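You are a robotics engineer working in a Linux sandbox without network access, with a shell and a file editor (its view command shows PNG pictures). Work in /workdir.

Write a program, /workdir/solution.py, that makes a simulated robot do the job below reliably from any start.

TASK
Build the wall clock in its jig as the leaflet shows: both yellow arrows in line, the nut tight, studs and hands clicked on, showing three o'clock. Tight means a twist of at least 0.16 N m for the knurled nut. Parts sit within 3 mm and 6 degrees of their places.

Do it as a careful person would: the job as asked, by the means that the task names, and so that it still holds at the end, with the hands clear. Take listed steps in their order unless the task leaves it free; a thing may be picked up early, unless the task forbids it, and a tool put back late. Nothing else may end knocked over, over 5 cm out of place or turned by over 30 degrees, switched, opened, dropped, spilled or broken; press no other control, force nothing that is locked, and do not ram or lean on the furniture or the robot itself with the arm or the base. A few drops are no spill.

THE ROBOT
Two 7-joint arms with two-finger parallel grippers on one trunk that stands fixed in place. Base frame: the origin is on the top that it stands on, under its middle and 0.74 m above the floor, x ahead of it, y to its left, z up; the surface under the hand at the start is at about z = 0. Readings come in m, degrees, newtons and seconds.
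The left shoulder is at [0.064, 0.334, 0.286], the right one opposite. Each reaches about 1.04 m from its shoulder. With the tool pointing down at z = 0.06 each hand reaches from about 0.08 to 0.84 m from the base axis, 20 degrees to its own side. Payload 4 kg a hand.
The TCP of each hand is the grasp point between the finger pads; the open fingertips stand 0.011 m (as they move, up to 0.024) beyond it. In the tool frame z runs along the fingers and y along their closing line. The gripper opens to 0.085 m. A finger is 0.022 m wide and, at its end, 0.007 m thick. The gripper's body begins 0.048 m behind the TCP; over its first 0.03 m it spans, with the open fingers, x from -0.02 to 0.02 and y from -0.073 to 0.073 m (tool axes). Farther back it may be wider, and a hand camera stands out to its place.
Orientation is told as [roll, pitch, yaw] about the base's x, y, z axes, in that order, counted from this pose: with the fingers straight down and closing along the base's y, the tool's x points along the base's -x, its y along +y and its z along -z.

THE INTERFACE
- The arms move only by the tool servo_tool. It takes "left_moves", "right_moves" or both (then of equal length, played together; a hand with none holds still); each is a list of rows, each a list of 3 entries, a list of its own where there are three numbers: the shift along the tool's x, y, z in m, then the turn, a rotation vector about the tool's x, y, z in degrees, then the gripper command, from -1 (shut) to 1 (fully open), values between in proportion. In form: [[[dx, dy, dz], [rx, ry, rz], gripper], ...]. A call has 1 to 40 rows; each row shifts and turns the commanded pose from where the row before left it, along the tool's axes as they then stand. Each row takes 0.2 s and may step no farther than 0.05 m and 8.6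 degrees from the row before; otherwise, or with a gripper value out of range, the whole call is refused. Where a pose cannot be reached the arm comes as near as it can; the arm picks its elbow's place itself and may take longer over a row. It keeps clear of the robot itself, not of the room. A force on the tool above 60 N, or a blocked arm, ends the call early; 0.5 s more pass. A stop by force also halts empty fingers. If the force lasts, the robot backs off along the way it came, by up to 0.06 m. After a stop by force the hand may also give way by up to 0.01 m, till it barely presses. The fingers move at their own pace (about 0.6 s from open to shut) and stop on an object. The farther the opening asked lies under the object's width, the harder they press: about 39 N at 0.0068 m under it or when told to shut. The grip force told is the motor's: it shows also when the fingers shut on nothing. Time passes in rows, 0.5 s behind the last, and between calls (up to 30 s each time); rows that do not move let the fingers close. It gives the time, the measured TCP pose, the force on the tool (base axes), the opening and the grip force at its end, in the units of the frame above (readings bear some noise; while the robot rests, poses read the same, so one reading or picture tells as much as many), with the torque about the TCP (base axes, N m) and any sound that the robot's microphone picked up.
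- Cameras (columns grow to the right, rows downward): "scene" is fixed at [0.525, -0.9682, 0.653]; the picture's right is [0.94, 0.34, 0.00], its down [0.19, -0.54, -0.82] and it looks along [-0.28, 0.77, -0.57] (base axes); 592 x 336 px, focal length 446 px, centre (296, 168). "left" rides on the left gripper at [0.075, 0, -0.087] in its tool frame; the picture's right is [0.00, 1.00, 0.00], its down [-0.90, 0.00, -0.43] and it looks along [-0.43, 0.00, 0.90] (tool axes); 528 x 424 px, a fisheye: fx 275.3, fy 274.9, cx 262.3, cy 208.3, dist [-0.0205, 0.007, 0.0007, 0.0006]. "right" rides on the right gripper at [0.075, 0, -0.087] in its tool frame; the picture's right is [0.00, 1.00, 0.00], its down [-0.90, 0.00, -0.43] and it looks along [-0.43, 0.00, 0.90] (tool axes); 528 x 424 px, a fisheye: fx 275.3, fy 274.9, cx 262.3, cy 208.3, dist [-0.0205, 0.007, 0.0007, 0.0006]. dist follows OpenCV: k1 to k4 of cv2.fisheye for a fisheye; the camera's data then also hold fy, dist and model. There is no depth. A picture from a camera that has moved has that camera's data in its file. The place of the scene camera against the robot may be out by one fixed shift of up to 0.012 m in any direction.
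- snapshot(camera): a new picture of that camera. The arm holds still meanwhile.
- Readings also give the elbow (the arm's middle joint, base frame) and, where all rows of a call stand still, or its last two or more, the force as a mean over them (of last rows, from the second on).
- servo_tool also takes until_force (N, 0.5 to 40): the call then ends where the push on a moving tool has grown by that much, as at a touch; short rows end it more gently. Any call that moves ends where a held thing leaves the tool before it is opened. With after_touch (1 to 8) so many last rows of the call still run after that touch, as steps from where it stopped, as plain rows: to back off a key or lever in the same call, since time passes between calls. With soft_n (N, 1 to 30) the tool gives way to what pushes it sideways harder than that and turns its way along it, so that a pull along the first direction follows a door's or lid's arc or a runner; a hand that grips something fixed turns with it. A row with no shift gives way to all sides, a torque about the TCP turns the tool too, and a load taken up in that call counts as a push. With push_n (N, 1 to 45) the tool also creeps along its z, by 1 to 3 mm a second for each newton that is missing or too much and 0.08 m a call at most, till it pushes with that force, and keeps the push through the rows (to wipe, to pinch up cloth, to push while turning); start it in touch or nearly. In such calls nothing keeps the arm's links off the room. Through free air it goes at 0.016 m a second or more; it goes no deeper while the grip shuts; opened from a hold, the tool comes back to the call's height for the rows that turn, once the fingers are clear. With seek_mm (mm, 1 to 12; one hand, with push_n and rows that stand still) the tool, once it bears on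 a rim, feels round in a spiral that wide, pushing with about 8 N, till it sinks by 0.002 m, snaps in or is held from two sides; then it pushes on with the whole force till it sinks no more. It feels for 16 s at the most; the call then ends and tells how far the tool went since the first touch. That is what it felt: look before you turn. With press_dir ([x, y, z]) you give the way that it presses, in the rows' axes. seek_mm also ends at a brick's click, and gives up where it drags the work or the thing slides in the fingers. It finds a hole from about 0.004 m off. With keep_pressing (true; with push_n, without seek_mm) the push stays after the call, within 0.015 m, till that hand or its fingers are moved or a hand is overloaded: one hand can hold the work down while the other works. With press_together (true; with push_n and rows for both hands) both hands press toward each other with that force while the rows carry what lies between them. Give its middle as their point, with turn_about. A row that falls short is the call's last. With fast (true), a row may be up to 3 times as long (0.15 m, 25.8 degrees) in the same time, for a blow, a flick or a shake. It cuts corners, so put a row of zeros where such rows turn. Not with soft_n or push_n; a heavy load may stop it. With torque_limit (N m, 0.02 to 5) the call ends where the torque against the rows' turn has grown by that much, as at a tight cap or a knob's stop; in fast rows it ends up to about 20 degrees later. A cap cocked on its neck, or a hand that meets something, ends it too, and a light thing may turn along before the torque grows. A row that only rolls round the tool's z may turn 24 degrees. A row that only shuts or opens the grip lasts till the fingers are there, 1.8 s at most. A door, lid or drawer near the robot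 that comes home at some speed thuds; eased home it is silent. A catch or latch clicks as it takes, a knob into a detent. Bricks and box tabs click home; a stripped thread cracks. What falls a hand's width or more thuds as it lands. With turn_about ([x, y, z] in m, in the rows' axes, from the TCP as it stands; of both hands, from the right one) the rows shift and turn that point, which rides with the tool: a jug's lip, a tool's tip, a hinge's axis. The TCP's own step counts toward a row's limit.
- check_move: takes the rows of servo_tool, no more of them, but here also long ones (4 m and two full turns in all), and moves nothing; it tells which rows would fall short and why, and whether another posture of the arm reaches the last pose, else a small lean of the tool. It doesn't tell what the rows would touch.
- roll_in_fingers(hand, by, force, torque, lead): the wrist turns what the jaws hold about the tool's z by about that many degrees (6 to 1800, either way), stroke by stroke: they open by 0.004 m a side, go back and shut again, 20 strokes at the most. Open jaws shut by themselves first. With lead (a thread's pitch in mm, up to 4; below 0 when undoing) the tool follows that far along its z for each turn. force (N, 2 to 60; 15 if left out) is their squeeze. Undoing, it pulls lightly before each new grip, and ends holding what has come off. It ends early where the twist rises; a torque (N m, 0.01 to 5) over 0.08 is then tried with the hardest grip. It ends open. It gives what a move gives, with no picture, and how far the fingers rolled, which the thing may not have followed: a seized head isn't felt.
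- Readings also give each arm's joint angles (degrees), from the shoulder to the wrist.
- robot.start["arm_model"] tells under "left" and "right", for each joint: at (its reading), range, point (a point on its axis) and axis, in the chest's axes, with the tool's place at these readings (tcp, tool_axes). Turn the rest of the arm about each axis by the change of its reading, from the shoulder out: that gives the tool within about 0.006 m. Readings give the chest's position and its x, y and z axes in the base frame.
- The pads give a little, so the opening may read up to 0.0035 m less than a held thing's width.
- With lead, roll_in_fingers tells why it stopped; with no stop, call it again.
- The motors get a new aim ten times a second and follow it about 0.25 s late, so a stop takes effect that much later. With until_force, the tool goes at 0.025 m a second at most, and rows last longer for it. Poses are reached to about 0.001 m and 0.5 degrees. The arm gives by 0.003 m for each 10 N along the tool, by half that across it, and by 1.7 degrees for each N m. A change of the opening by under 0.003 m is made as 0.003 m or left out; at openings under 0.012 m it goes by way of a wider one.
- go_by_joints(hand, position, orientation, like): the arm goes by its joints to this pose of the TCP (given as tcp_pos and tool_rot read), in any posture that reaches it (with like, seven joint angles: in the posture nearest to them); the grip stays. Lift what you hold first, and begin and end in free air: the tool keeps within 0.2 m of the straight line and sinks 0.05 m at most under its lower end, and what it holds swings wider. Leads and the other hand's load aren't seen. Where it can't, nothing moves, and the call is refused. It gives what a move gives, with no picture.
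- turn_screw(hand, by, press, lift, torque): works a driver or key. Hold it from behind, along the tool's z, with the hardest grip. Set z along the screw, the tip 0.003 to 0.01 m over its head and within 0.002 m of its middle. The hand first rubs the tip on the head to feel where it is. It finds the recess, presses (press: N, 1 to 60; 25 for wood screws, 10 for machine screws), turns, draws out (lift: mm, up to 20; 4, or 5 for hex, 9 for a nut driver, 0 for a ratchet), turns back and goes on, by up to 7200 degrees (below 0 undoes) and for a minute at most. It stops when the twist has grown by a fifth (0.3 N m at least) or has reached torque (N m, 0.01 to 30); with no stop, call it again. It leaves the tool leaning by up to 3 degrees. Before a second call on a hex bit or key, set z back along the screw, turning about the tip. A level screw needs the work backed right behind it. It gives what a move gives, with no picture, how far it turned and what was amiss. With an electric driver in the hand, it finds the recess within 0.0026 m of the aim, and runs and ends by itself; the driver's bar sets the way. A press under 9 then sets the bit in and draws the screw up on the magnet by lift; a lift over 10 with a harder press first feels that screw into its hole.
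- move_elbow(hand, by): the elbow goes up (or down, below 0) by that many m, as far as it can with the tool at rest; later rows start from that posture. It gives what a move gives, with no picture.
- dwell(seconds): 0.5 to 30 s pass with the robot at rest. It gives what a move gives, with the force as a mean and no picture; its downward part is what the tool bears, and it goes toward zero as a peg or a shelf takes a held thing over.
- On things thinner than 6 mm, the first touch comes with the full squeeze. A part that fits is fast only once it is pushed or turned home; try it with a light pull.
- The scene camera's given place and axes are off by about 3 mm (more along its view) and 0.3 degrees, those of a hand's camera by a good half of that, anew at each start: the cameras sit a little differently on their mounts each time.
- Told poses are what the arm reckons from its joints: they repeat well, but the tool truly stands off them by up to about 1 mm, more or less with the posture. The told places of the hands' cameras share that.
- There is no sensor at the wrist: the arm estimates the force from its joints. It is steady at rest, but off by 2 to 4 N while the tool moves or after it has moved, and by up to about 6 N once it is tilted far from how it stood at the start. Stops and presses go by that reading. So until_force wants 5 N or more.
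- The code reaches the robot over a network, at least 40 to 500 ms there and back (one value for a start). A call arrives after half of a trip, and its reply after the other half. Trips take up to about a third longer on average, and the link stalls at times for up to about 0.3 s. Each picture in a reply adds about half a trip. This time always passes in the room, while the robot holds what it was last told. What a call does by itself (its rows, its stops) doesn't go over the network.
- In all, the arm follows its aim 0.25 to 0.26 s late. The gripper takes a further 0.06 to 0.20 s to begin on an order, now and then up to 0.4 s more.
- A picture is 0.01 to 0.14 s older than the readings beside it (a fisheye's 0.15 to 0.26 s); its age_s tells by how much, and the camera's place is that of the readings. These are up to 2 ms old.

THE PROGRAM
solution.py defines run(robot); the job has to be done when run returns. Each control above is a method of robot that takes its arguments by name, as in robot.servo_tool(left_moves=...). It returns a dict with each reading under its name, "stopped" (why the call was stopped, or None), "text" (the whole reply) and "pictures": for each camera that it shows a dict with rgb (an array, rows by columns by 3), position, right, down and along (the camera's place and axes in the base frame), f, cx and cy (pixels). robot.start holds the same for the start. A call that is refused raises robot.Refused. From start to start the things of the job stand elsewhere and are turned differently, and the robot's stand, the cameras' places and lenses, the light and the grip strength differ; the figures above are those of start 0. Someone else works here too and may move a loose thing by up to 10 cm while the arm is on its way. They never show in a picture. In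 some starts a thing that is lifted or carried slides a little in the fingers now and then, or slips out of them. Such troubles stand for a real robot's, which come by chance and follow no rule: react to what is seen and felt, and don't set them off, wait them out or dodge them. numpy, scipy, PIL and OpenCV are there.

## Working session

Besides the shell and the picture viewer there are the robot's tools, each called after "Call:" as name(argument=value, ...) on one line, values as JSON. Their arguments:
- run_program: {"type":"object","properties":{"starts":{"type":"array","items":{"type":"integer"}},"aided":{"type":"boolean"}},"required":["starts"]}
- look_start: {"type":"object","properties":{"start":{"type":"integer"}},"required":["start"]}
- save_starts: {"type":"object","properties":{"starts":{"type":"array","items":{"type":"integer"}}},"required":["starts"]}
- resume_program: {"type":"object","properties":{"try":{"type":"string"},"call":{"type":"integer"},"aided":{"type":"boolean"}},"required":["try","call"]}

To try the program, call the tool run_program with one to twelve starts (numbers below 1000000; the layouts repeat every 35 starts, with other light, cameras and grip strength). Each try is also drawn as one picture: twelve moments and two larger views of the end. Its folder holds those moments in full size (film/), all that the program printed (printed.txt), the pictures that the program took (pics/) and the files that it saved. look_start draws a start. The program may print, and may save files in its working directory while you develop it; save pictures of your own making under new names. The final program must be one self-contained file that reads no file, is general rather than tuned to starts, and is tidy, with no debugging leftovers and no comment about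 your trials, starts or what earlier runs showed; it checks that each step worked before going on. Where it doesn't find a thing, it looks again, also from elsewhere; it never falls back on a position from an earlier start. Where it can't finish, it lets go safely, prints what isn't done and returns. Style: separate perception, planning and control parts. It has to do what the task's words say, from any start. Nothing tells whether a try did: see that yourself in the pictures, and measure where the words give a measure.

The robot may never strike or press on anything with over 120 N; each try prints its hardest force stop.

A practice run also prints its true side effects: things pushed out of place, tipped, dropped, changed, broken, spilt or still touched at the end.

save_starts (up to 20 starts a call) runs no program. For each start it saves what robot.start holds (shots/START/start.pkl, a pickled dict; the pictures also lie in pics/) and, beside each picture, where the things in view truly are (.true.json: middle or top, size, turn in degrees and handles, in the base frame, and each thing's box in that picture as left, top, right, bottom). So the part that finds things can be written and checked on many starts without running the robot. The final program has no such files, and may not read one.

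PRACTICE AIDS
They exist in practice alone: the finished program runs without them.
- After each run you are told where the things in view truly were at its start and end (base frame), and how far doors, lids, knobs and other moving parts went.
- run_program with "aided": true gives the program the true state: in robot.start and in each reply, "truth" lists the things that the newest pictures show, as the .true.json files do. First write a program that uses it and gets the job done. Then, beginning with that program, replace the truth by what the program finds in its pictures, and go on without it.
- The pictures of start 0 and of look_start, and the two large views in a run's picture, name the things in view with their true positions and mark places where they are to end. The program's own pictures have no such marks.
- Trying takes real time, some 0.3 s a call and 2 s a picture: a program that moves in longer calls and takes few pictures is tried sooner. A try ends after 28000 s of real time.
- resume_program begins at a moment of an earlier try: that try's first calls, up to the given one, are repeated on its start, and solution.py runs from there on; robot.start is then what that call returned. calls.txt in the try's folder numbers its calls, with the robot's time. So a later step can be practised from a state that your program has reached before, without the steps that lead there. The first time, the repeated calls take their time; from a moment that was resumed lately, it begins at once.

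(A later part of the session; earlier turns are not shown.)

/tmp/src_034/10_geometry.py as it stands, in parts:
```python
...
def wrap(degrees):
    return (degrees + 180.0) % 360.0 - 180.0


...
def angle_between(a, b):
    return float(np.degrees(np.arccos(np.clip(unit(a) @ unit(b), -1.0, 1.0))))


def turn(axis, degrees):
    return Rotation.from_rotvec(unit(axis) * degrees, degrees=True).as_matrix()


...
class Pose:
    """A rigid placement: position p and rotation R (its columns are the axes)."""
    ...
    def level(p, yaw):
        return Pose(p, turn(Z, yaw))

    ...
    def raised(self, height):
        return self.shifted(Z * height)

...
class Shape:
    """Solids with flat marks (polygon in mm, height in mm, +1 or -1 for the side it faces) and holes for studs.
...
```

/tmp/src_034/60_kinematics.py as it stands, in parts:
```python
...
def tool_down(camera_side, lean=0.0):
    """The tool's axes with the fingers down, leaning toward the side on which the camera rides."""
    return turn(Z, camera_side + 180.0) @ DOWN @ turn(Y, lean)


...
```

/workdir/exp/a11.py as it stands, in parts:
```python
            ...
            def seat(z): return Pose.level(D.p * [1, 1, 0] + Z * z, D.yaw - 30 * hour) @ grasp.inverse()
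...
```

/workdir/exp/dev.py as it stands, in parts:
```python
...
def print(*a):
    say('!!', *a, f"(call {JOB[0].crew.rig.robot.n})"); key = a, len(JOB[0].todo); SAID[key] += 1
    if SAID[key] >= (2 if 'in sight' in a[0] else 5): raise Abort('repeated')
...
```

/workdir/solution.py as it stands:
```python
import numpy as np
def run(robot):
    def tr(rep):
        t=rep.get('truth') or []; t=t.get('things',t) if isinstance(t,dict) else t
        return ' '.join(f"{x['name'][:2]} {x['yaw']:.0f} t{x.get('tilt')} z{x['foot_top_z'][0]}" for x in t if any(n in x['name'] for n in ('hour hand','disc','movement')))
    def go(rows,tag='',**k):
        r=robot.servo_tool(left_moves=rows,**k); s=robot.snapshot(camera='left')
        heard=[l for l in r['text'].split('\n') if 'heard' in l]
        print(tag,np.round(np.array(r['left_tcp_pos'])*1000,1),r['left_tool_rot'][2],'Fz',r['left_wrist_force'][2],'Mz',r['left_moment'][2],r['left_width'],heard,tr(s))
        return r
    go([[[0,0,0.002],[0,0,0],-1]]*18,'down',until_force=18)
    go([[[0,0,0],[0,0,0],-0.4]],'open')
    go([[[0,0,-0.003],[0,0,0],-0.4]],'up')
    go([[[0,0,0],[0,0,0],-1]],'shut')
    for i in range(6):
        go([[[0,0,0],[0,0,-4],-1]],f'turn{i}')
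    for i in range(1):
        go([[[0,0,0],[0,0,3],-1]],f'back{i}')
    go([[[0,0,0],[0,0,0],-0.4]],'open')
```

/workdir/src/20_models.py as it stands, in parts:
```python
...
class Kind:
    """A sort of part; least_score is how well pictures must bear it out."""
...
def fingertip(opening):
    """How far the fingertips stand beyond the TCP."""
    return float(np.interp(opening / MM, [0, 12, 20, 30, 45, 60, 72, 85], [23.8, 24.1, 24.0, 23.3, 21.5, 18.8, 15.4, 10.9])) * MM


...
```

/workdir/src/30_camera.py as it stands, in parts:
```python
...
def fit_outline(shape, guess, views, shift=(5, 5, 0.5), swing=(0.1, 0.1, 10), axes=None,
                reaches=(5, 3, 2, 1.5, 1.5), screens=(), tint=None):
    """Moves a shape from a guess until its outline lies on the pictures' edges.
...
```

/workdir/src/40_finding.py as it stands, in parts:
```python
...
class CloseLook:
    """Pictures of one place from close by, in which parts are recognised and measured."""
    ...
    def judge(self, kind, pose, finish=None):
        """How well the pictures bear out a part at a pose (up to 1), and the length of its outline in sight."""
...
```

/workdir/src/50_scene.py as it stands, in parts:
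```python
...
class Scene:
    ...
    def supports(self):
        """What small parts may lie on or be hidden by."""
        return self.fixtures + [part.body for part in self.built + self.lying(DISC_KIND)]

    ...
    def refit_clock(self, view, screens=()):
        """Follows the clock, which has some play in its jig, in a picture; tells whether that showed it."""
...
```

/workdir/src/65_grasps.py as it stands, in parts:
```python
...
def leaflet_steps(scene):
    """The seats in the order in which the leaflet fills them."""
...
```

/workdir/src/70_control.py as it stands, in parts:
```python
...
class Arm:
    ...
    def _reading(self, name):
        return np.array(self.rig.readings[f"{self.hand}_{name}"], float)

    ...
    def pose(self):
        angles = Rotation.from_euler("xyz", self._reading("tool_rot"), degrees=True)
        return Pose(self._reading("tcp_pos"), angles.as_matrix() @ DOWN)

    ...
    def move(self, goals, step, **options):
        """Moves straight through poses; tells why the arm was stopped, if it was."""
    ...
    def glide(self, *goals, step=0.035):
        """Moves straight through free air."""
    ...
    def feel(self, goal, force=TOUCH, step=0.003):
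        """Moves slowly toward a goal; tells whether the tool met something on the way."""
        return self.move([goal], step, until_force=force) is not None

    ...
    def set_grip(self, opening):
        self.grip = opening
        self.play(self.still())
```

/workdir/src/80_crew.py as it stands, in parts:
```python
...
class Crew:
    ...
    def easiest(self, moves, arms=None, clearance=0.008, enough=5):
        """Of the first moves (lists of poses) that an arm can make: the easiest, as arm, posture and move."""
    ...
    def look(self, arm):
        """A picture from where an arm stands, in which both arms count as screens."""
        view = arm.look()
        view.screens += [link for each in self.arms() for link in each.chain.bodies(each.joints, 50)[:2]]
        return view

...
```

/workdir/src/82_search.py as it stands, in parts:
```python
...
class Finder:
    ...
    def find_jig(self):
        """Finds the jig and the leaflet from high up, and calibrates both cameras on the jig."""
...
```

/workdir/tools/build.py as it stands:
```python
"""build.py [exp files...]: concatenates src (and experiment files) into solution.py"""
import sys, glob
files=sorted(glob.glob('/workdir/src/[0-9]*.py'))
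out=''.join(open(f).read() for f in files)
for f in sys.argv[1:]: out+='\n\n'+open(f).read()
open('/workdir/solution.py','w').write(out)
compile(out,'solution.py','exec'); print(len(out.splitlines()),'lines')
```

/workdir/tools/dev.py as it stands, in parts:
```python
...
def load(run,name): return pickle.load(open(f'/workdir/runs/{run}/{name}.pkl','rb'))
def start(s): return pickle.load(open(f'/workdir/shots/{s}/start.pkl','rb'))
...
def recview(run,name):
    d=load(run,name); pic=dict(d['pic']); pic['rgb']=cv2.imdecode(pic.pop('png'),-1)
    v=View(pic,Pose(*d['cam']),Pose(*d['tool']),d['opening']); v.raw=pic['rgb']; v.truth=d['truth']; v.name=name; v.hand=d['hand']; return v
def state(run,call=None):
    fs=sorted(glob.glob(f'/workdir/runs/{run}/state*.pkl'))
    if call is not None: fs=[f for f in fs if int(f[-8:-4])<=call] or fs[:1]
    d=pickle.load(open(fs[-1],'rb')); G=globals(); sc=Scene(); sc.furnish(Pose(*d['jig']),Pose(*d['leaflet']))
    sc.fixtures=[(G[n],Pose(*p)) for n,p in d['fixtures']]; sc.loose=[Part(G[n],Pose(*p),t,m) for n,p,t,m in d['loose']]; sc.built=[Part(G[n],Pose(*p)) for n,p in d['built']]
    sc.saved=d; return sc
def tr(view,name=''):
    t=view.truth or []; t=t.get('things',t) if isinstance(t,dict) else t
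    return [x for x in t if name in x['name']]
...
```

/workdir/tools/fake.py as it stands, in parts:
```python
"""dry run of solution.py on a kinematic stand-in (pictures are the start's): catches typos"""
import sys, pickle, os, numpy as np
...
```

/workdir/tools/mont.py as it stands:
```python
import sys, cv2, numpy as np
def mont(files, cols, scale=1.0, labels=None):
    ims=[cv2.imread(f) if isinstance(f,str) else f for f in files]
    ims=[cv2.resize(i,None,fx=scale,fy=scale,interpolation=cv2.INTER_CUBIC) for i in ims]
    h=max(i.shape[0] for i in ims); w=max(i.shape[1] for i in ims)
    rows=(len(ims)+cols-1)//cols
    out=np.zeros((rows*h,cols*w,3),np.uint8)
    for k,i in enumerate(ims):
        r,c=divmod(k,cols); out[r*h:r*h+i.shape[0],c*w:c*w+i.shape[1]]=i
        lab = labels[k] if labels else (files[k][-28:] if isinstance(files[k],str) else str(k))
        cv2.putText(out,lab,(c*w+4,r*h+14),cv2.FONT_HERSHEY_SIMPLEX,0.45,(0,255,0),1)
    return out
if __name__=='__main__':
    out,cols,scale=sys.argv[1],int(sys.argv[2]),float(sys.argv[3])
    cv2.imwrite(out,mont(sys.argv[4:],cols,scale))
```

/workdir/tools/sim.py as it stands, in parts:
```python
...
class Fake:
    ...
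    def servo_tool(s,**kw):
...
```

Call:
resume_program(try="035_start189", call=1407, aided=true)

```text
start 189: the program ran to its end; ended at 2863 s after 24 calls; force stops 0; side effects: none; picture: runs/038_start189/film.png
truly, at the start (base frame, m): clock movement middle [0.198, -0.242, 0.026], turned 131.0 degrees; rubber washer middle [0.32, -0.267, 0.019], turned -45.0 degrees; poured disc middle [0.179, 0.101, 0.057], turned -20.0 degrees; steel washer middle [0.357, -0.303, 0.019], turned -45.0 degrees; knurled nut middle [0.394, -0.34, 0.022], turned 45.0 degrees; hour hand middle [0.394, -0.277, 0.022], turned -57.0 degrees; minute hand middle [0.417, -0.247, 0.026], turned -136.0 degrees; gold hour stud middle [0.591, -0.174, 0.008], turned -8.0 degrees; white hour stud middle [0.236, -0.186, 0.006], turned -78.0 degrees; white hour stud middle [0.242, -0.332, 0.006], turned -43.0 degrees; gold hour stud middle [0.536, -0.316, 0.008], turned 125.0 degrees; white hour stud middle [0.343, 0.006, 0.006], turned -115.0 degrees; white hour stud middle [0.172, -0.019, 0.006], turned 85.0 degrees; gold hour stud middle [0.363, -0.457, 0.008], turned 31.0 degrees; white hour stud middle [0.138, -0.098, 0.006], turned -138.0 degrees; white hour stud middle [0.289, 0.061, 0.006], turned 142.0 degrees
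truly, at the end (base frame, m): clock movement middle [0.295, -0.088, 0.066], turned -45.0 degrees; poured disc middle [0.288, -0.093, 0.059], turned -46.0 degrees; knurled nut middle [0.288, -0.094, 0.071], turned 54.0 degrees; hour hand middle [0.3, -0.11, 0.081], turned -52.0 degrees; minute hand middle [0.417, -0.247, 0.026], turned -136.0 degrees; gold hour stud middle [0.235, -0.145, 0.067], turned -4.0 degrees; white hour stud middle [0.18, -0.214, 0.006], turned 31.0 degrees; white hour stud middle [0.359, -0.114, 0.067], turned 52.0 degrees; gold hour stud middle [0.34, -0.147, 0.067], turned 152.0 degrees; white hour stud middle [0.308, -0.022, 0.067], turned 115.0 degrees; white hour stud middle [0.191, -0.222, 0.006], turned -170.0 degrees; gold hour stud middle [0.237, -0.04, 0.067], turned 45.0 degrees; white hour stud middle [0.183, -0.036, 0.006], turned 85.0 degrees; white hour stud middle [0.306, -0.165, 0.067], turned -172.0 degrees; gold hour stud middle [0.341, -0.042, 0.067], turned -98.0 degrees; white hour stud middle [0.36, -0.075, 0.067], turned -56.0 degrees
down [287.8 -94.5 106.4] 148.9 Fz -0.5 Mz 0.0 0.0136 [] cl -44 t0 z0.04 po -45 t0 z0.052 ho -50 t6 z0.078
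open [287.8 -94.6 106.4] 148.9 Fz -0.8 Mz 0.0 0.0256 [] cl -44 t0 z0.04 po -45 t0 z0.052 ho -51 t0 z0.077
up [287.6 -94.6 110. ] 148.9 Fz -2.7 Mz 0.1 0.0256 [] cl -44 t0 z0.04 po -45 t0 z0.052 ho -51 t0 z0.077
shut [287.9 -94.3 109.6] 149.0 Fz -1.8 Mz 0.05 0.0032 [] cl -45 t0 z0.04 po -46 t0 z0.052 ho -52 t0 z0.077
turn0 [287.6 -94.3 109.7] 152.5 Fz -1.7 Mz -0.03 0.0032 [] cl -45 t0 z0.04 po -46 t0 z0.052 ho -52 t0 z0.077
turn1 [287.4 -94.1 109.9] 156.6 Fz -1.3 Mz 0.0 0.0032 [] cl -45 t0 z0.04 po -46 t0 z0.051 ho -52 t0 z0.078
turn2 [287.4 -94.2 109.7] 160.8 Fz -2.5 Mz -0.03 0.0032 [] cl -45 t0 z0.04 po -46 t0 z0.052 ho -52 t0 z0.077
turn3 [287.4 -94.1 109.7] 164.8 Fz -2.3 Mz -0.11 0.0032 [] cl -45 t0 z0.04 po -46 t0 z0.052 ho -52 t0 z0.077
turn4 [287.3 -94.2 109.7] 168.7 Fz -1.6 Mz -0.21 0.0032 [] cl -45 t0 z0.04 po -46 t0 z0.052 ho -52 t0 z0.077
turn5 [287.4 -94.1 109.7] 172.8 Fz -2.2 Mz -0.07 0.0032 [] cl -45 t0 z0.04 po -46 t0 z0.052 ho -52 t0 z0.077
back0 [287.4 -94.1 109.6] 169.6 Fz -2.4 Mz -0.05 0.0032 [] cl -45 t0 z0.04 po -46 t0 z0.052 ho -52 t0 z0.077
open [287.1 -94.8 110.3] 169.7 Fz -2.4 Mz -0.03 0.026 [] cl -45 t0 z0.04 po -46 t0 z0.052 ho -52 t0 z0.077
```

```bash
cd /workdir && python3 - <<'E'
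s=open('solution.py').read()
i=s.index("    go([[[0,0,0.002]"); j=s.index("    for i in range(6)")
open('solution.py','w').write(s[:i]+s[j:])
E
```

```text
(no output)
```

Call:
resume_program(try="035_start189", call=1420, aided=true)

```text
start 189: the program ran to its end; ended at 2873 s after 16 calls; force stops 0; side effects: none; picture: runs/039_start189/film.png
truly, at the start (base frame, m): clock movement middle [0.198, -0.242, 0.026], turned 131.0 degrees; rubber washer middle [0.32, -0.267, 0.019], turned -45.0 degrees; poured disc middle [0.179, 0.101, 0.057], turned -20.0 degrees; steel washer middle [0.357, -0.303, 0.019], turned -45.0 degrees; knurled nut middle [0.394, -0.34, 0.022], turned 45.0 degrees; hour hand middle [0.394, -0.277, 0.022], turned -57.0 degrees; minute hand middle [0.417, -0.247, 0.026], turned -136.0 degrees; gold hour stud middle [0.591, -0.174, 0.008], turned -8.0 degrees; white hour stud middle [0.236, -0.186, 0.006], turned -78.0 degrees; white hour stud middle [0.242, -0.332, 0.006], turned -43.0 degrees; gold hour stud middle [0.536, -0.316, 0.008], turned 125.0 degrees; white hour stud middle [0.343, 0.006, 0.006], turned -115.0 degrees; white hour stud middle [0.172, -0.019, 0.006], turned 85.0 degrees; gold hour stud middle [0.363, -0.457, 0.008], turned 31.0 degrees; white hour stud middle [0.138, -0.098, 0.006], turned -138.0 degrees; white hour stud middle [0.289, 0.061, 0.006], turned 142.0 degrees
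truly, at the end (base frame, m): clock movement middle [0.295, -0.087, 0.066], turned -44.0 degrees; poured disc middle [0.288, -0.093, 0.059], turned -45.0 degrees; knurled nut middle [0.288, -0.094, 0.071], turned 54.0 degrees; hour hand middle [0.3, -0.109, 0.081], turned -52.0 degrees; minute hand middle [0.417, -0.247, 0.026], turned -136.0 degrees; gold hour stud middle [0.236, -0.145, 0.067], turned -3.0 degrees; white hour stud middle [0.18, -0.214, 0.006], turned 31.0 degrees; white hour stud middle [0.36, -0.113, 0.067], turned 52.0 degrees; gold hour stud middle [0.34, -0.146, 0.067], turned 152.0 degrees; white hour stud middle [0.308, -0.022, 0.067], turned 116.0 degrees; white hour stud middle [0.191, -0.222, 0.006], turned -170.0 degrees; gold hour stud middle [0.236, -0.041, 0.067], turned 45.0 degrees; white hour stud middle [0.183, -0.036, 0.006], turned 85.0 degrees; white hour stud middle [0.307, -0.165, 0.067], turned -172.0 degrees; gold hour stud middle [0.341, -0.041, 0.067], turned -98.0 degrees; white hour stud middle [0.36, -0.074, 0.067], turned -56.0 degrees
turn0 [288.1 -94.1 109.8] 134.1 Fz -1.1 Mz -0.07 0.0032 [] cl -44 t0 z0.04 po -45 t0 z0.052 ho -52 t0 z0.077
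turn1 [288.2 -94.1 109.8] 138.2 Fz -1.7 Mz -0.01 0.0032 [] cl -44 t0 z0.04 po -45 t0 z0.052 ho -52 t0 z0.077
turn2 [288.2 -94.1 109.8] 142.4 Fz -1.3 Mz -0.11 0.0032 [] cl -44 t0 z0.04 po -45 t0 z0.052 ho -52 t0 z0.077
turn3 [288.3 -94.1 109.8] 146.2 Fz -1.2 Mz -0.04 0.0032 [] cl -44 t0 z0.04 po -45 t0 z0.052 ho -52 t0 z0.077
turn4 [288.3 -94.1 109.8] 150.1 Fz -0.1 Mz 0.0 0.0032 [] cl -44 t0 z0.04 po -45 t0 z0.052 ho -52 t0 z0.077
turn5 [288.4 -94.1 109.8] 154.1 Fz 0.4 Mz -0.04 0.0032 [] cl -44 t0 z0.04 po -45 t0 z0.052 ho -52 t0 z0.077
back0 [288.3 -94.1 109.8] 151.3 Fz -0.6 Mz 0.04 0.0032 [] cl -44 t0 z0.04 po -45 t0 z0.052 ho -52 t0 z0.077
open [288.3 -94.1 109.7] 151.3 Fz -0.9 Mz 0.07 0.026 [] cl -44 t0 z0.04 po -45 t0 z0.052 ho -52 t0 z0.077
```

```bash
cd /workdir && python3 - <<'E'
s=open('solution.py').read()
i=s.index("    for i in range(6)")
open('solution.py','w').write(s[:i]+'''    robot.servo_tool(left_moves=[[[0,0,0],[0,0,0],-0.4]])
    robot.servo_tool(left_moves=[[[0,0,0.0065],[0,0,0],-0.4]])
    go([[[0,0,0],[0,0,0],-1]],'shut')
    go([[[0,0,0],[0,0,-7],-1]],'set')
    go([[[0,0,0.002],[0,0,0],-1]]*9,'down',until_force=18)
    robot.servo_tool(left_moves=[[[0,0,0],[0,0,0],-0.4]])
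    robot.servo_tool(left_moves=[[[0,0,-0.001],[0,0,0],-0.4]])
    go([[[0,0,0],[0,0,0],-1]],'shut')
'''+s[i:])
E
```

```text
(no output)
```

Call:
resume_program(try="035_start189", call=1420, aided=true)

```text
start 189: the program ran to its end; ended at 2883 s after 28 calls; force stops 0; side effects: none; picture: runs/040_start189/film.png
truly, at the start (base frame, m): clock movement middle [0.198, -0.242, 0.026], turned 131.0 degrees; rubber washer middle [0.32, -0.267, 0.019], turned -45.0 degrees; poured disc middle [0.179, 0.101, 0.057], turned -20.0 degrees; steel washer middle [0.357, -0.303, 0.019], turned -45.0 degrees; knurled nut middle [0.394, -0.34, 0.022], turned 45.0 degrees; hour hand middle [0.394, -0.277, 0.022], turned -57.0 degrees; minute hand middle [0.417, -0.247, 0.026], turned -136.0 degrees; gold hour stud middle [0.591, -0.174, 0.008], turned -8.0 degrees; white hour stud middle [0.236, -0.186, 0.006], turned -78.0 degrees; white hour stud middle [0.242, -0.332, 0.006], turned -43.0 degrees; gold hour stud middle [0.536, -0.316, 0.008], turned 125.0 degrees; white hour stud middle [0.343, 0.006, 0.006], turned -115.0 degrees; white hour stud middle [0.172, -0.019, 0.006], turned 85.0 degrees; gold hour stud middle [0.363, -0.457, 0.008], turned 31.0 degrees; white hour stud middle [0.138, -0.098, 0.006], turned -138.0 degrees; white hour stud middle [0.289, 0.061, 0.006], turned 142.0 degrees
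truly, at the end (base frame, m): clock movement middle [0.295, -0.088, 0.066], turned -45.0 degrees; poured disc middle [0.288, -0.093, 0.059], turned -46.0 degrees; knurled nut middle [0.288, -0.094, 0.071], turned 54.0 degrees; hour hand middle [0.302, -0.108, 0.08], turned -45.0 degrees; minute hand middle [0.417, -0.247, 0.026], turned -136.0 degrees; gold hour stud middle [0.235, -0.145, 0.067], turned -4.0 degrees; white hour stud middle [0.18, -0.214, 0.006], turned 31.0 degrees; white hour stud middle [0.359, -0.114, 0.067], turned 52.0 degrees; gold hour stud middle [0.34, -0.146, 0.067], turned 152.0 degrees; white hour stud middle [0.308, -0.022, 0.067], turned 115.0 degrees; white hour stud middle [0.191, -0.222, 0.006], turned -170.0 degrees; gold hour stud middle [0.237, -0.04, 0.067], turned 45.0 degrees; white hour stud middle [0.183, -0.036, 0.006], turned 85.0 degrees; white hour stud middle [0.306, -0.165, 0.067], turned -172.0 degrees; gold hour stud middle [0.341, -0.042, 0.067], turned -98.0 degrees; white hour stud middle [0.36, -0.075, 0.067], turned -56.0 degrees
shut [288.4 -94.4 103.2] 130.2 Fz -0.9 Mz 0.12 0.0144 [] cl -44 t0 z0.04 po -45 t0 z0.052 ho -52 t0 z0.077
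set [288.8 -94.1 103.2] 137.2 Fz -0.8 Mz 0.1 0.0144 [] cl -44 t0 z0.04 po -45 t0 z0.052 ho -45 t0 z0.077
down [288.4 -94.  102. ] 137.1 Fz 0.0 Mz 0.03 0.0144 ['heard: snap'] cl -45 t0 z0.04 po -45 t0 z0.052 ho -45 t0 z0.076
shut [288.5 -94.3 102.9] 137.2 Fz -0.3 Mz 0.09 0.0144 [] cl -45 t0 z0.04 po -45 t0 z0.052 ho -45 t0 z0.076
turn0 [288.7 -94.1 102.9] 140.8 Fz -1.4 Mz -0.1 0.0144 [] cl -44 t0 z0.04 po -45 t0 z0.052 ho -43 t0 z0.076
turn1 [288.8 -94.  102.9] 145.3 Fz -0.7 Mz 0.09 0.014 [] cl -44 t0 z0.04 po -45 t0 z0.052 ho -43 t0 z0.076
turn2 [288.5 -94.  102.9] 149.3 Fz 0.2 Mz 0.0 0.014 [] cl -44 t0 z0.04 po -45 t0 z0.052 ho -44 t0 z0.076
turn3 [288.1 -94.2 102.9] 153.3 Fz 0.7 Mz 0.0 0.0136 [] cl -45 t0 z0.04 po -45 t0 z0.052 ho -45 t0 z0.076
turn4 [288.2 -93.8 102.9] 157.0 Fz -0.2 Mz -0.13 0.0136 [] cl -44 t0 z0.04 po -45 t0 z0.052 ho -44 t0 z0.076
turn5 [288.3 -93.7 102.9] 161.1 Fz -0.8 Mz -0.18 0.0132 [] cl -44 t0 z0.04 po -45 t0 z0.052 ho -43 t0 z0.076
back0 [288.1 -94.2 102.9] 158.3 Fz 0.2 Mz -0.11 0.0132 [] cl -45 t0 z0.04 po -46 t0 z0.052 ho -45 t0 z0.076
open [288.1 -94.2 102.9] 158.3 Fz 0.1 Mz -0.11 0.0256 [] cl -45 t0 z0.04 po -46 t0 z0.052 ho -45 t0 z0.076
```

```bash
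cd /workdir && cat > /tmp/h2.py <<'E'
exec(open('/workdir/tools/dev.py').read())
import re
def blade(kind): return Kind(kind.name,Shape(kind.shape.solids[1:]),1,WHITE,0.4)
B={k:blade(k) for k in HAND_KINDS}
def find(sc,kind,seat,views):
    k=B[kind]; look=CloseLook(views,[b for b in sc.supports() if b[0] is not kind.shape])
    out=[]
    for yaw in range(-42,43,3):
        f=fit_outline(kind.shape,seat@Pose.level(Z*0,yaw),views,(0.7,0.7,0.5),(0.3,0.3,4),screens=look.supports,tint=whiteness)
        out.append((look.judge(kind,f.pose).score,look.judge(k,f.pose).score,f.score,wrap(f.pose.yaw-seat.yaw)))
    out=np.array(out); return ' | '.join('%.2f %.1f (2nd %.2f)'%(out[out[:,i].argmax(),i],out[out[:,i].argmax(),3],out[np.abs(out[:,3]-out[out[:,i].argmax(),3])>3,i].max()) for i in range(3))
for r in ['035_start205','035_start197','035_start204','034_start142','035_start189']:
    L=open(f'/workdir/runs/{r}/log.txt').read()
    ha=re.findall(r'> hand (v\d+) (\w+) hand score (\S+) yaw (\S+)',L)
    for n,(v,w,s,y) in enumerate(ha):
        if w=='hour' and n>0: continue
        sc=state(r,int(v[1:])); view=recview(r,v); sc.refit_clock(view); seats=leaflet_steps(sc)
        kind=HOUR_KIND if w=='hour' else MINUTE_KIND
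        print(r,v,w,s,y,'::',find(sc,kind,seats[-2 if w=='hour' else -1].pose,[view]), 'truth',[(x['yaw']) for n in (w+' hand','disc') for x in tr(view,n)])
        if w=='hour': print('      absent minute',find(sc,MINUTE_KIND,seats[-1].pose,[view]))
E
OMP_NUM_THREADS=1 python3 /tmp/h2.py
```

```text
035_start205 v0871 hour 0.73 2.2 :: 0.73 2.2 (2nd 0.17) | 0.60 2.2 (2nd 0.00) | 0.86 2.3 (2nd 0.42) truth [-42.0, -44.0]
      absent minute 0.10 -33.1 (2nd 0.10) | 0.01 -39.7 (2nd 0.00) | 0.48 -43.0 (2nd 0.40)
035_start205 v0901 minute 0.18 1.6 :: 0.20 1.5 (2nd 0.00) | 0.33 1.5 (2nd 0.00) | 0.65 1.3 (2nd 0.29) truth [-44.0, -45.0]
035_start205 v0904 minute 0.05 1.1 :: 0.06 1.0 (2nd 0.00) | 0.35 1.0 (2nd 0.06) | 0.64 0.9 (2nd 0.23) truth [-44.0, -45.0]
035_start205 v0906 minute 0.06 1.1 :: 0.06 1.0 (2nd 0.00) | 0.35 1.0 (2nd 0.10) | 0.64 1.0 (2nd 0.24) truth [-44.0, -45.0]
035_start205 v0908 minute 0.06 1.0 :: 0.06 1.0 (2nd 0.00) | 0.37 1.0 (2nd 0.07) | 0.65 0.9 (2nd 0.24) truth [-44.0, -45.0]
035_start205 v0911 minute 0.18 1.0 :: 0.24 1.3 (2nd 0.00) | 0.43 1.3 (2nd 0.00) | 0.62 1.3 (2nd 0.30) truth [-44.0, -45.0]
035_start197 v1007 hour 0.67 -1.3 :: 0.67 -1.3 (2nd 0.16) | 0.52 -1.3 (2nd 0.00) | 0.90 -1.2 (2nd 0.45) truth [-46.0, -45.0]
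      absent minute 0.09 -40.0 (2nd 0.04) | 0.02 -40.0 (2nd 0.00) | 0.42 -40.0 (2nd 0.39)
035_start197 v1028 minute 0.19 0.2 :: 0.19 0.3 (2nd 0.03) | 0.43 -0.5 (2nd 0.05) | 0.62 0.0 (2nd 0.22) truth [-45.0, -45.0]
035_start197 v1031 minute 0.26 0.1 :: 0.26 0.1 (2nd 0.08) | 0.43 -0.4 (2nd 0.05) | 0.66 -0.1 (2nd 0.23) truth [-45.0, -45.0]
035_start197 v1034 minute 0.33 0.1 :: 0.34 0.1 (2nd 0.08) | 0.39 -0.0 (2nd 0.00) | 0.73 0.1 (2nd 0.30) truth [-45.0, -45.0]
035_start204 v0995 hour 0.73 2.6 :: 0.73 2.6 (2nd 0.23) | 0.51 2.7 (2nd 0.00) | 0.83 2.7 (2nd 0.44) truth [-43.0, -46.0]
      absent minute 0.25 -41.4 (2nd 0.16) | 0.05 -41.4 (2nd 0.01) | 0.37 -41.4 (2nd 0.36)
035_start204 v1014 minute 0.40 -1.3 :: 0.41 -1.3 (2nd 0.16) | 0.38 -1.3 (2nd 0.08) | 0.68 -1.4 (2nd 0.28) truth [-47.0, -46.0]
034_start142 v1063 hour 0.64 -0.3 :: 0.64 -0.3 (2nd 0.27) | 0.50 -0.3 (2nd 0.06) | 0.91 -0.3 (2nd 0.53) truth [-46.0, -46.0]
      absent minute 0.06 -40.4 (2nd 0.05) | 0.01 -40.4 (2nd 0.01) | 0.42 -40.4 (2nd 0.37)
034_start142 v1082 minute 0.29 0.7 :: 0.29 0.6 (2nd 0.00) | 0.47 -0.1 (2nd 0.00) | 0.67 0.4 (2nd 0.23) truth [-46.0, -46.0]
034_start142 v1085 minute 0.39 0.3 :: 0.39 0.3 (2nd 0.02) | 0.50 -0.0 (2nd 0.03) | 0.72 0.3 (2nd 0.30) truth [-46.0, -46.0]
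035_start189 v1413 hour 0.67 -4.0 :: 0.68 -3.8 (2nd 0.11) | 0.48 -3.8 (2nd 0.00) | 0.86 -3.9 (2nd 0.44) truth [-50.0, -46.0]
      absent minute 0.15 -39.7 (2nd 0.08) | 0.03 -39.7 (2nd 0.01) | 0.43 -39.7 (2nd 0.39)
```

```bash
cd /workdir && sed -n '/== rubber washer/,/== disc/p' runs/035_start194/log.txt | grep -v -E 'TEXT|dwell|snapshot' | sed -E 's/ q=\[[^]]*\]//' | cut -c1-200 | head -30;  for r in runs/03[45]_start*; do sed -n '/load v[0-9]* steel washer/,/== knurled/p' $r/log.txt | grep -E "until_force" | sed -E 's/.* p=\[ *[-0-9.]+ +[-0-9.]+ +([0-9.]+) *\].*g=[0-9.]+ q=\[[^]]*\] ?(.{0,7}).*/\1 \2/' | tr '\n' ';'; echo -n ' | '; done
```

```text
== rubber washer t=742 call 374
> move rubber washer@[ -99.7 -144.9   17.9] tilt 0 yaw 170.4 tr 0.83 -> rubber washer left cost 0.7 slant 0 spare 6.0 w 26.0
  #375 servo_tool {} t=746.8 l n=1 p=[ 324.5 -129.6  111.8] r=[-0.1, -0.5, 134.3] F=[-1.2, -1.3, 1.3] w=0.0381 g=0.1 
  #376 servo_tool {} t=749.3 l n=8 p=[ 356.  -302.2   82.5] r=[-0.2, 0.1, 95.4] F=[-1.1, -1.0, 0.6] w=0.0381 g=0.0 
> confirm v0378 True rubber washer@[ -99.9 -145.6   17.9] tilt 0 yaw 78.4 tr 0.83 cpu 0.1
  #379 servo_tool {} t=752.1 l n=1 p=[ 355.8 -303.3   83.4] r=[-0.1, 0.0, 94.8] F=[-0.9, -0.4, 0.1] w=0.0381 g=0.0 
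  #380 servo_tool {'until_force': 8.0} t=756.0 l n=16 p=[ 356.3 -302.3   38.5] r=[-0.1, -0.1, 94.9] F=[-1.6, -1.7, 1.2] w=0.0381 g=0.0 
  #381 servo_tool {} t=757.2 l n=1 p=[ 356.3 -302.4   38.7] r=[-0.1, -0.1, 94.9] F=[-1.6, -1.6, 1.0] w=0.0255 g=6.6 
  #382 servo_tool {} t=758.4 l n=2 p=[ 355.4 -302.6   88.5] r=[-0.1, 0.0, 94.8] F=[-1.2, -1.7, 0.0] w=0.0255 g=6.6 
  #383 servo_tool {} t=761.6 l n=8 p=[ 324.6 -131.   130.9] r=[-0.1, -0.2, 104.8] F=[-0.8, -0.7, 0.3] w=0.0255 g=6.9 
> load v0385 rubber washer score 0.64 shift [-1.5 -0.2  0. ] turn [7.2 2.3 0.2]
> refit v0385 True movement@[ 0.1  0.1 40. ] tilt 0 yaw 0.1 tr 1.00 cpu 0.1
  #386 servo_tool {} t=764.9 l n=3 p=[ 326.8 -131.   114.6] r=[7.0, -2.4, 104.5] F=[-1.1, -0.4, 0.4] w=0.0255 g=7.2 
  #387 servo_tool {'until_force': 6.0} t=768.8 l n=16 p=[ 326.5 -131.6   90.8] r=[7.0, -2.4, 104.5] F=[-0.6, -0.5, 0.8] w=0.0255 g=8.3 stopped in row 16 (left hand): the force on the tool changed by a
  #388 servo_tool {} t=770.7 l n=1 p=[ 326.6 -130.4   90.9] r=[7.0, -2.4, 104.5] F=[-0.9, -0.9, 0.6] w=0.0375 g=0.1 
  #389 servo_tool {} t=772.1 l n=3 p=[ 328.8 -131.   136.6] r=[7.0, -2.3, 104.6] F=[0.3, -0.9, 0.3] w=0.0375 g=0.0 
  #390 servo_tool {} t=774.3 l n=6 p=[287.6 -35.1 100.5] r=[0.2, 0.0, 104.9] F=[-0.7, -2.9, 1.1] w=0.0375 g=0.1 
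  #393 servo_tool {} t=777.6 l n=4 p=[404.   -5.2 100.4] r=[0.5, -0.1, 104.9] F=[-1.8, -2.1, 1.1] w=0.0375 g=0.2 
> stock ['v0392', 'v0395'] at [75. 32. 12.]: [] white stud@[100.6  74.3   6. ] tilt 90 yaw -54.5 tr 0.50 cpu 1.3
  #396 servo_tool {} t=782.4 l n=4 p=[343.2 -21.7 100.6] r=[0.0, 0.0, 104.9] F=[0.0, -1.4, 1.4] w=0.0375 g=0.0 
  #399 servo_tool {} t=785.6 l n=4 p=[227.1 -53.1 100.6] r=[-0.1, 0.1, 104.9] F=[-0.6, -0.4, 0.2] w=0.0375 g=0.0 
> stock ['v0398', 'v0401'] at [20. 62. 12.]: []  cpu 0.3
  #402 servo_tool {} t=790.2 l n=8 p=[255.5 -40.1  99.6] r=[-0.2, -0.2, 150.0] F=[-0.8, -0.8, 1.4] w=0.0375 g=0.0 
  #405 servo_tool {} t=793.5 l n=4 p=[ 195.  -144.2   99.4] r=[-0.3, -0.2, 149.8] F=[-1.2, -1.1, 1.5] w=0.0375 g=0.1 
> stock ['v0404', 'v0407'] at [-35.  62.  12.]: []  cpu 0.3
  #408 servo_tool {} t=797.2 l n=4 p=[ 219.9 -207.3  100.1] r=[-0.2, -0.4, 149.9] F=[-0.9, -0.8, 1.1] w=0.0375 g=0.0 
  #411 servo_tool {} t=800.5 l n=4 p=[ 279.9 -102.7   99.9] r=[0.3, 0.0, 149.8] F=[-0.7, -1.4, 0.6] w=0.0375 g=0.0 
> stock ['v0410', 'v0413'] at [-62.  -0.  12.]: []  cpu 0.2
  #414 servo_tool {} t=804.9 l n=8 p=[ 300.8 -146.5  129. ] r=[0.0, 0.0, -165.4] F=[-2.1, -0.4, -0.2] w=0.0375 g=0.2 
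  #417 servo_tool {} t=808.2 l n=4 p=[ 330.6 -262.9  128.5] r=[-0.2, 0.0, -165.4] F=[-0.6, -0.7, 0.1] w=0.0375 g=0.1 
95.4 stopped;94.5 stopped;91. ; | 92.8 ;91.4 stopped; | 92. ;91.8 stopped; | 94. stopped;93.4 stopped;91.4 ; | 90.9 ; | 96.1 stopped;94.2 ;101. stopped;161.5 ;91.6 stopped; | 92. ;91.3 stopped; | 92.2 ; | 91.2 ; | 91.2 ; | 91.7 ; |  | 92. ;91.7 stopped; | 92.1 ; | 91. ; | 91.1 ; |  | 90.8 ; |  |  |  | 90.9 ; | 91.7 ; | 91.1 ; | 
```

```bash
cd /workdir && cat > /tmp/h3.py <<'E'
exec(open('/workdir/tools/dev.py').read())
import re
for r in sorted(glob.glob('/workdir/runs/03[45]_start*')):
    r=r.split('/')[-1]; L=open(f'/workdir/runs/{r}/log.txt').read(); o=[]
    for v,k,s,sh,t in re.findall(r'> load (v\d+) (\w+) washer score (\S+) shift \[(.*?)\] turn \[(.*?)\]',L):
        vw=recview(r,v); x=tr(vw,k+' washer')
        if not x: continue
        o.append(f"{k[0]} {v} s{s} sh[{' '.join(sh.split())}] turn[{' '.join(t.split())}] tool {angle_between(vw.tool.axis,-Z):.0f} true {x[0]['tilt']}")
    print(r[4:],' | '.join(o))
E
OMP_NUM_THREADS=1 python3 /tmp/h3.py | cut -c1-260
```

```text
start141 r v0260 s0.66 sh[0.2 0.1 0.] turn[-0.8 2.4 -0.3] tool 0 true 0 | s v0308 s0.55 sh[-0.3 0. 0.] turn[0.4 -0.1 -0.1] tool 0 true 1
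start142 r v0274 s0.67 sh[-0.1 0.2 0.1] turn[-2.3 3.2 0.2] tool 0 true 1 | s v0362 s0.60 sh[-0.4 0. 0.1] turn[3.8 3.1 -0.] tool 0 true 2
start146 r v0494 s0.70 sh[-0.8 -0.2 0.1] turn[3.4 3. 0.2] tool 0 true 4 | s v0542 s0.56 sh[-0.3 0.1 0.1] turn[1.6 1.7 -0.1] tool 0 true 1
start148 r v0311 s0.61 sh[-1.1 -0.2 0.1] turn[3.6 2.1 0.] tool 0 true 5 | s v0358 s0.54 sh[-0.3 0.1 0.] turn[2.1 0.7 0.2] tool 0 true 2
start152 r v0209 s0.68 sh[0.3 0.4 0.1] turn[-1.7 4.7 -0.1] tool 0 true 4 | s v0305 s0.63 sh[0. 0.4 0.] turn[-3.2 2.3 -0.1] tool 0 true 3
start157 r v0301 s0.69 sh[-0.2 0. 0.] turn[5.1 2.3 0.2] tool 0 true 6 | s v0349 s0.58 sh[-0.4 0. 0.] turn[-1.7 1.6 -0.1] tool 0 true 1
start158 r v0267 s0.68 sh[0.1 -0. 0.1] turn[-1. 2.5 0.] tool 0 true 1 | s v0314 s0.58 sh[-0.1 0.2 0.1] turn[2.7 1.1 0.] tool 0 true 0
start160 r v0245 s0.67 sh[-0. 0.2 0.1] turn[-3.3 2.9 0.1] tool 0 true 2 | s v0292 s0.62 sh[-0.1 0.1 0.1] turn[2.9 3.5 0.3] tool 0 true 1
start161 r v0265 s0.57 sh[-1. 0.1 0.1] turn[-4.8 2.4 -0.] tool 0 true 6 | s v0313 s0.66 sh[-0.2 -0. 0.1] turn[1.9 1.5 0.1] tool 0 true 2
start163 r v0281 s0.68 sh[-0.5 0. 0.] turn[1.8 1.2 -0.3] tool 0 true 3 | s v0328 s0.68 sh[-0.2 0.2 0.1] turn[1.4 3.4 0.] tool 0 true 1
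start166 r v0240 s0.70 sh[-0.9 0.2 0.] turn[-6.9 2.4 -0.1] tool 0 true 5 | s v0288 s0.62 sh[-0.1 -0.1 0.1] turn[-1.1 1.4 -0.] tool 0 true 1
start171 
start188 r v0234 s0.66 sh[-0.4 -0. 0.1] turn[0. 2.5 -0.2] tool 0 true 1 | s v0282 s0.49 sh[-0.3 -0. 0.] turn[2.8 0.5 0.2] tool 0 true 1
start189 r v0271 s0.68 sh[0.1 0.3 0.1] turn[-8.2 2.6 -0.2] tool 0 true 8 | s v0510 s0.53 sh[-0.6 0.1 0.1] turn[3.5 2.1 0.1] tool 0 true 3
start190 r v0305 s0.62 sh[-0.5 0.1 0.] turn[2.9 2.4 0.] tool 0 true 3 | s v0394 s0.53 sh[-0. 0. 0.] turn[1. 0.5 0.1] tool 0 true 0
start191 r v0294 s0.66 sh[-0.3 -0.1 0.] turn[-3.4 2.1 -0.] tool 0 true 4 | s v0382 s0.50 sh[-0.5 0.1 0.] turn[1.4 0.9 0.1] tool 0 true 1
start194 r v0385 s0.64 sh[-1.5 -0.2 0.] turn[7.2 2.3 0.2] tool 0 true 7
start197 r v0288 s0.69 sh[-0.7 0. 0.] turn[-5.5 2.4 -0.] tool 0 true 5 | s v0378 s0.58 sh[0.1 0.1 0.1] turn[0.2 1.5 -0.1] tool 0 true 1
start199 r v0288 s0.69 sh[0.7 1.5 0.1] turn[-0.2 2.7 -0.] tool 0 true 1
start200 
start202 r v0256 s0.34 sh[-0.1 1.2 0.] turn[7.2 1.4 -0.] tool 0 true 6
start203 r v0287 s0.68 sh[-0.9 -0.2 0.] turn[-5.7 2.6 0.] tool 0 true 4 | s v0376 s0.55 sh[-0.3 -0.1 0.] turn[-0.1 0.8 0.1] tool 0 true 1
start204 r v0274 s0.68 sh[-0.4 0. 0.1] turn[2.1 3.2 0.1] tool 0 true 2 | s v0382 s0.51 sh[-0.9 0.1 0.] turn[3.2 0.8 0.1] tool 0 true 1
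start205 r v0228 s0.67 sh[0.1 -0. 0.1] turn[0.7 3.5 -0.3] tool 0 true 0 | s v0274 s0.48 sh[-0.1 0.2 0.1] turn[2.5 0.7 0.] tool 0 true 1
```

```bash
cd /workdir; sed -n '/== rubber washer/,$p' runs/035_start200/log.txt | grep -v -E 'TEXT|dwell|snapshot' | sed -E 's/ q=\[[^]]*\]//; s/ F=/ /; s/servo_tool //' | cut -c1-150 | sed -n '24,50p'
```

```text
  #241 {'until_force': 10.0} t=543.3 l n=6 p=[ 215.6 -241.7   34.1] r=[0.2, 0.1, 129.9] [2.2, 1.3, 0.5] w=0.024 g=2.4 
  #242 {'until_force': 5.0} t=547.1 l n=14 p=[ 215.7 -242.4   24.2] r=[0.1, 0.1, 129.9] [-0.7, 0.2, 1.1] w=0.024 g=2.2 stopped in row 14 (left hand): 
  #243 {} t=548.3 l n=1 p=[ 215.7 -242.4   24.1] r=[0.1, 0.1, 129.9] [-0.4, -0.1, 0.3] w=0.0381 g=0.1 
  #244 {} t=549.7 l n=3 p=[ 215.9 -241.7   68.7] r=[0.1, 0.1, 129.9] [0.8, 0.9, -0.3] w=0.0381 g=0.1 
== rubber washer t=550 call 244
  #245 {} t=552.2 l n=8 p=[ 278.5 -213.5   93.3] r=[-0.1, -0.1, 84.8] [2.6, 1.8, -1.3] w=0.0381 g=0.0 
  #248 {} t=555.3 l n=4 p=[ 158.1 -202.5   93.2] r=[-0.2, -0.1, 84.8] [2.9, 2.1, 1.2] w=0.0381 g=0.1 
> stock ['v0247', 'v0250'] at [-155.4    0.1    4.8]: ['rubb 1.00'] white stud@[-197.5  -49.7    6. ] tilt 90 yaw -45.8 tr 0.54; rubber washer@[-151.2
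> move rubber washer@[-151.2   -5.5    0. ] tilt 0 yaw 53.1 tr 0.80 -> rubber washer left cost 1.8 slant 0 spare 6.0 w 26.0
  #251 {} t=560.0 l n=1 p=[ 158.6 -202.7   93.1] r=[-0.1, -0.1, 84.8] [3.1, 1.9, 1.0] w=0.0381 g=0.0 
  #252 {} t=561.9 l n=5 p=[ 223.  -243.5   69.2] r=[-0.1, -0.2, 83.5] [0.6, 3.6, 0.3] w=0.0381 g=0.1 
> confirm v0254 True rubber washer@[-151.3   -5.4    0. ] tilt 0 yaw 44.7 tr 0.80 cpu 0.1
  #255 {} t=564.5 l n=1 p=[ 222.6 -243.3   69.3] r=[-0.1, -0.1, 83.5] [0.5, 3.4, 0.3] w=0.0381 g=0.0 
  #256 {'until_force': 8.0} t=568.3 l n=15 p=[ 222.3 -243.4   25. ] r=[-0.1, -0.2, 83.5] [1.2, 2.4, 1.8] w=0.0381 g=0.0 
  #257 {'until_force': 6.0} t=570.2 l n=6 p=[ 222.6 -243.7   22.9] r=[-0.1, -0.1, 83.5] [0.5, 3.5, 6.4] w=0.0381 g=0.6 
  #258 {} t=571.7 l n=1 p=[ 222.5 -244.4   24.2] r=[0.0, 0.3, 83.4] [-0.1, 1.9, 6.8] w=0.0225 g=3.2 
  #259 {} t=573.3 l n=1 p=[ 222.6 -244.1   23.9] r=[0.0, 0.1, 83.4] [0.7, 1.7, 1.8] w=0.0381 g=0.1 
  #260 {} t=574.4 l n=2 p=[ 222.7 -243.    70.2] r=[0.0, 0.2, 83.4] [2.1, 1.2, -0.5] w=0.0381 g=0.0 
!! Setback: the fingers missed the rubber washer. (call 260)
  #261 {'until_force': 15.0} t=576.4 l n=4 p=[ 222.6 -243.3   99.5] r=[0.0, 0.2, 83.4] [3.1, 1.9, 0.3] w=0.0381 g=0.1 
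== rubber washer t=576 call 261
  #262 {} t=578.3 l n=4 p=[ 285.3 -222.6  117.6] r=[0.1, 0.1, 83.4] [1.4, 2.7, -1.4] w=0.0381 g=0.1 
  #265 {} t=581.5 l n=4 p=[ 165.7 -208.8  118.3] r=[-0.2, 0.1, 83.5] [2.1, 1.0, -1.9] w=0.0381 g=0.0 
> stock ['v0264', 'v0267'] at [-151.3   -5.4    1. ]: ['rubb 0.80'] white stud@[-197.5  -49.7    6. ] tilt 90 yaw -45.8 tr 0.54; white stud@[-121.6  -
> move rubber washer@[-147.9  -10.5    0. ] tilt 0 yaw 36.6 tr 0.80 -> rubber washer left cost 1.8 slant 0 spare 6.0 w 26.0
  #268 {} t=586.2 l n=1 p=[ 165.8 -208.9  118.1] r=[0.0, 0.1, 83.4] [2.1, 0.5, -1.8] w=0.0381 g=0.1 
  #269 {} t=588.3 l n=6 p=[ 228.8 -244.1   69. ] r=[0.0, 0.0, 111.8] [3.6, 2.2, -0.7] w=0.0381 g=0.2 
```

```bash
cd /workdir && cat > exp/w1.py <<'E'
def run(robot):
    job = Job(robot); crew = job.crew; job.finder.find_jig(); sc = job.scene
    def truth(name):
        t = robot.snapshot(camera=arm.hand).get('truth') or []; t = t.get('things', t) if isinstance(t, dict) else t
        x = [x for x in t if name in x['name']]
        return (np.array(x[0]['centre']), x[0].get('tilt')) if x else (None, None)
    def over(p, opening, yaw=135):
        tool = Pose(p * [1, 1, 0] + Z * 0.09, tool_down(yaw))
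        a, posture, _ = crew.easiest(lambda _: [[tool]], [crew.left]); a.set_grip(opening); crew.go(a, posture); return tool
    arm = crew.left
    t = robot.start['truth']; t = t.get('things', t) if isinstance(t, dict) else t
    for name, w, spot, variants in (('rubber washer', 0.026, np.array([0.22, -0.24, 0]), [(3, 0, 0), (6, 0, 0), (26, 0, 0), (4, 1, 0)]),
                          ('steel washer', 0.0228, np.array([0.22, -0.20, 0]), [(3, 0, 0), (22, 2, 0), (3, 0, 25), (22, 1, 25), (1.5, 1, 0)])):
        p = np.array([x for x in t if name in x['name']][0]['centre'])
        tool = over(p, w + 0.012); arm.glide(Pose(p + Z * (fingertip(w) - 0.003), tool.R), step=0.01); arm.set_grip(w - 0.003); arm.glide(tool)
        tool = over(spot, w - 0.003); arm.glide(Pose(spot + Z * (fingertip(w) + 0.001), tool.R), step=0.01); arm.set_grip(w + 0.012); arm.glide(tool)
        for squeeze, press, lean in variants:
            p, tilt = truth(name)
            if p is None: print('lost'); break
            R = tool_down(135, lean); tip = p * [1, 1, 0] + Z * 0.0
            low = Pose(tip - R[:, 2] * fingertip(w) + R[:, 0] * (0.009 if lean else 0) * np.sign(R[2, 0] + 1e-9) * -1, R)
            arm.glide(low.raised(0.04), low.raised(0.006)); arm.feel(low.raised(-0.005), step=MM)
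            if press: arm.move([arm.aim.raised(-press * MM)], MM)
            z0 = arm.pose.p[2]; arm.set_grip(max(0, w - squeeze * MM)); a = (arm.opening, float(arm._reading('gripper_force')))
            arm.move([arm.aim.raised(0.03)], 0.01); p2, t2 = truth(name)
            print(name, (squeeze, press, lean), 'at', p, 'z', round(z0, 4), 'shut', a, 'lifted', arm.opening, float(arm._reading('gripper_force')), p2, t2)
            arm.move([arm.aim.raised(-0.028)], 0.01); arm.set_grip(w + 0.012); arm.glide(arm.aim.raised(0.06))
E
python3 tools/build.py exp/w1.py; python3 -c "
import json;t=json.load(open('shots/0/pics/000_scene.true.json')) if __import__('os').path.exists('shots/0/pics/000_scene.true.json') else None
t=t.get('things',t) if isinstance(t,dict) else t
print([(x['name'],x.get('centre')) for x in t])" | cut -c1-1500; grep -n -A6 'def tool_down' src/*.py
```

```text
3105 lines
[('clock movement', [0.059, -0.157, 0.026]), ('rubber washer', [0.356, -0.302, 0.019]), ('poured disc', [0.214, 0.066, 0.057]), ('steel washer', [0.392, -0.339, 0.019]), ('knurled nut', [0.467, -0.342, 0.012]), ('hour hand', [0.408, -0.296, 0.022]), ('minute hand', [0.471, -0.287, 0.018]), ('gold hour stud', [0.26, -0.408, 0.008]), ('white hour stud', [0.216, -0.215, 0.006]), ('white hour stud', [0.629, -0.381, 0.006]), ('gold hour stud', [0.204, -0.339, 0.008]), ('white hour stud', [0.434, -0.006, 0.006]), ('white hour stud', [0.321, -0.37, 0.006]), ('gold hour stud', [0.687, -0.23, 0.008]), ('white hour stud', [0.691, -0.112, 0.006]), ('white hour stud', [0.574, -0.308, 0.006])]
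src/60_kinematics.py:13:def tool_down(camera_side, lean=0.0):
src/60_kinematics.py-14-    """The tool's axes with the fingers down, leaning toward the side on which the camera rides."""
src/60_kinematics.py-15-    return turn(Z, camera_side + 180.0) @ DOWN @ turn(Y, lean)
src/60_kinematics.py-16-
src/60_kinematics.py-17-
src/60_kinematics.py-18-def viewpoint(target, distance, axes):
src/60_kinematics.py-19-    """The tool's pose from which its camera sees a target clear of the fingers."""
```

```bash
cd /workdir && sed -i 's/np.array(\[0.22, -0.24, 0\])/np.array([0.265, -0.285, 0])/; s/np.array(\[0.22, -0.20, 0\])/np.array([0.17, -0.14, 0])/' exp/w1.py && python3 tools/build.py exp/w1.py
```

```text
3105 lines
```

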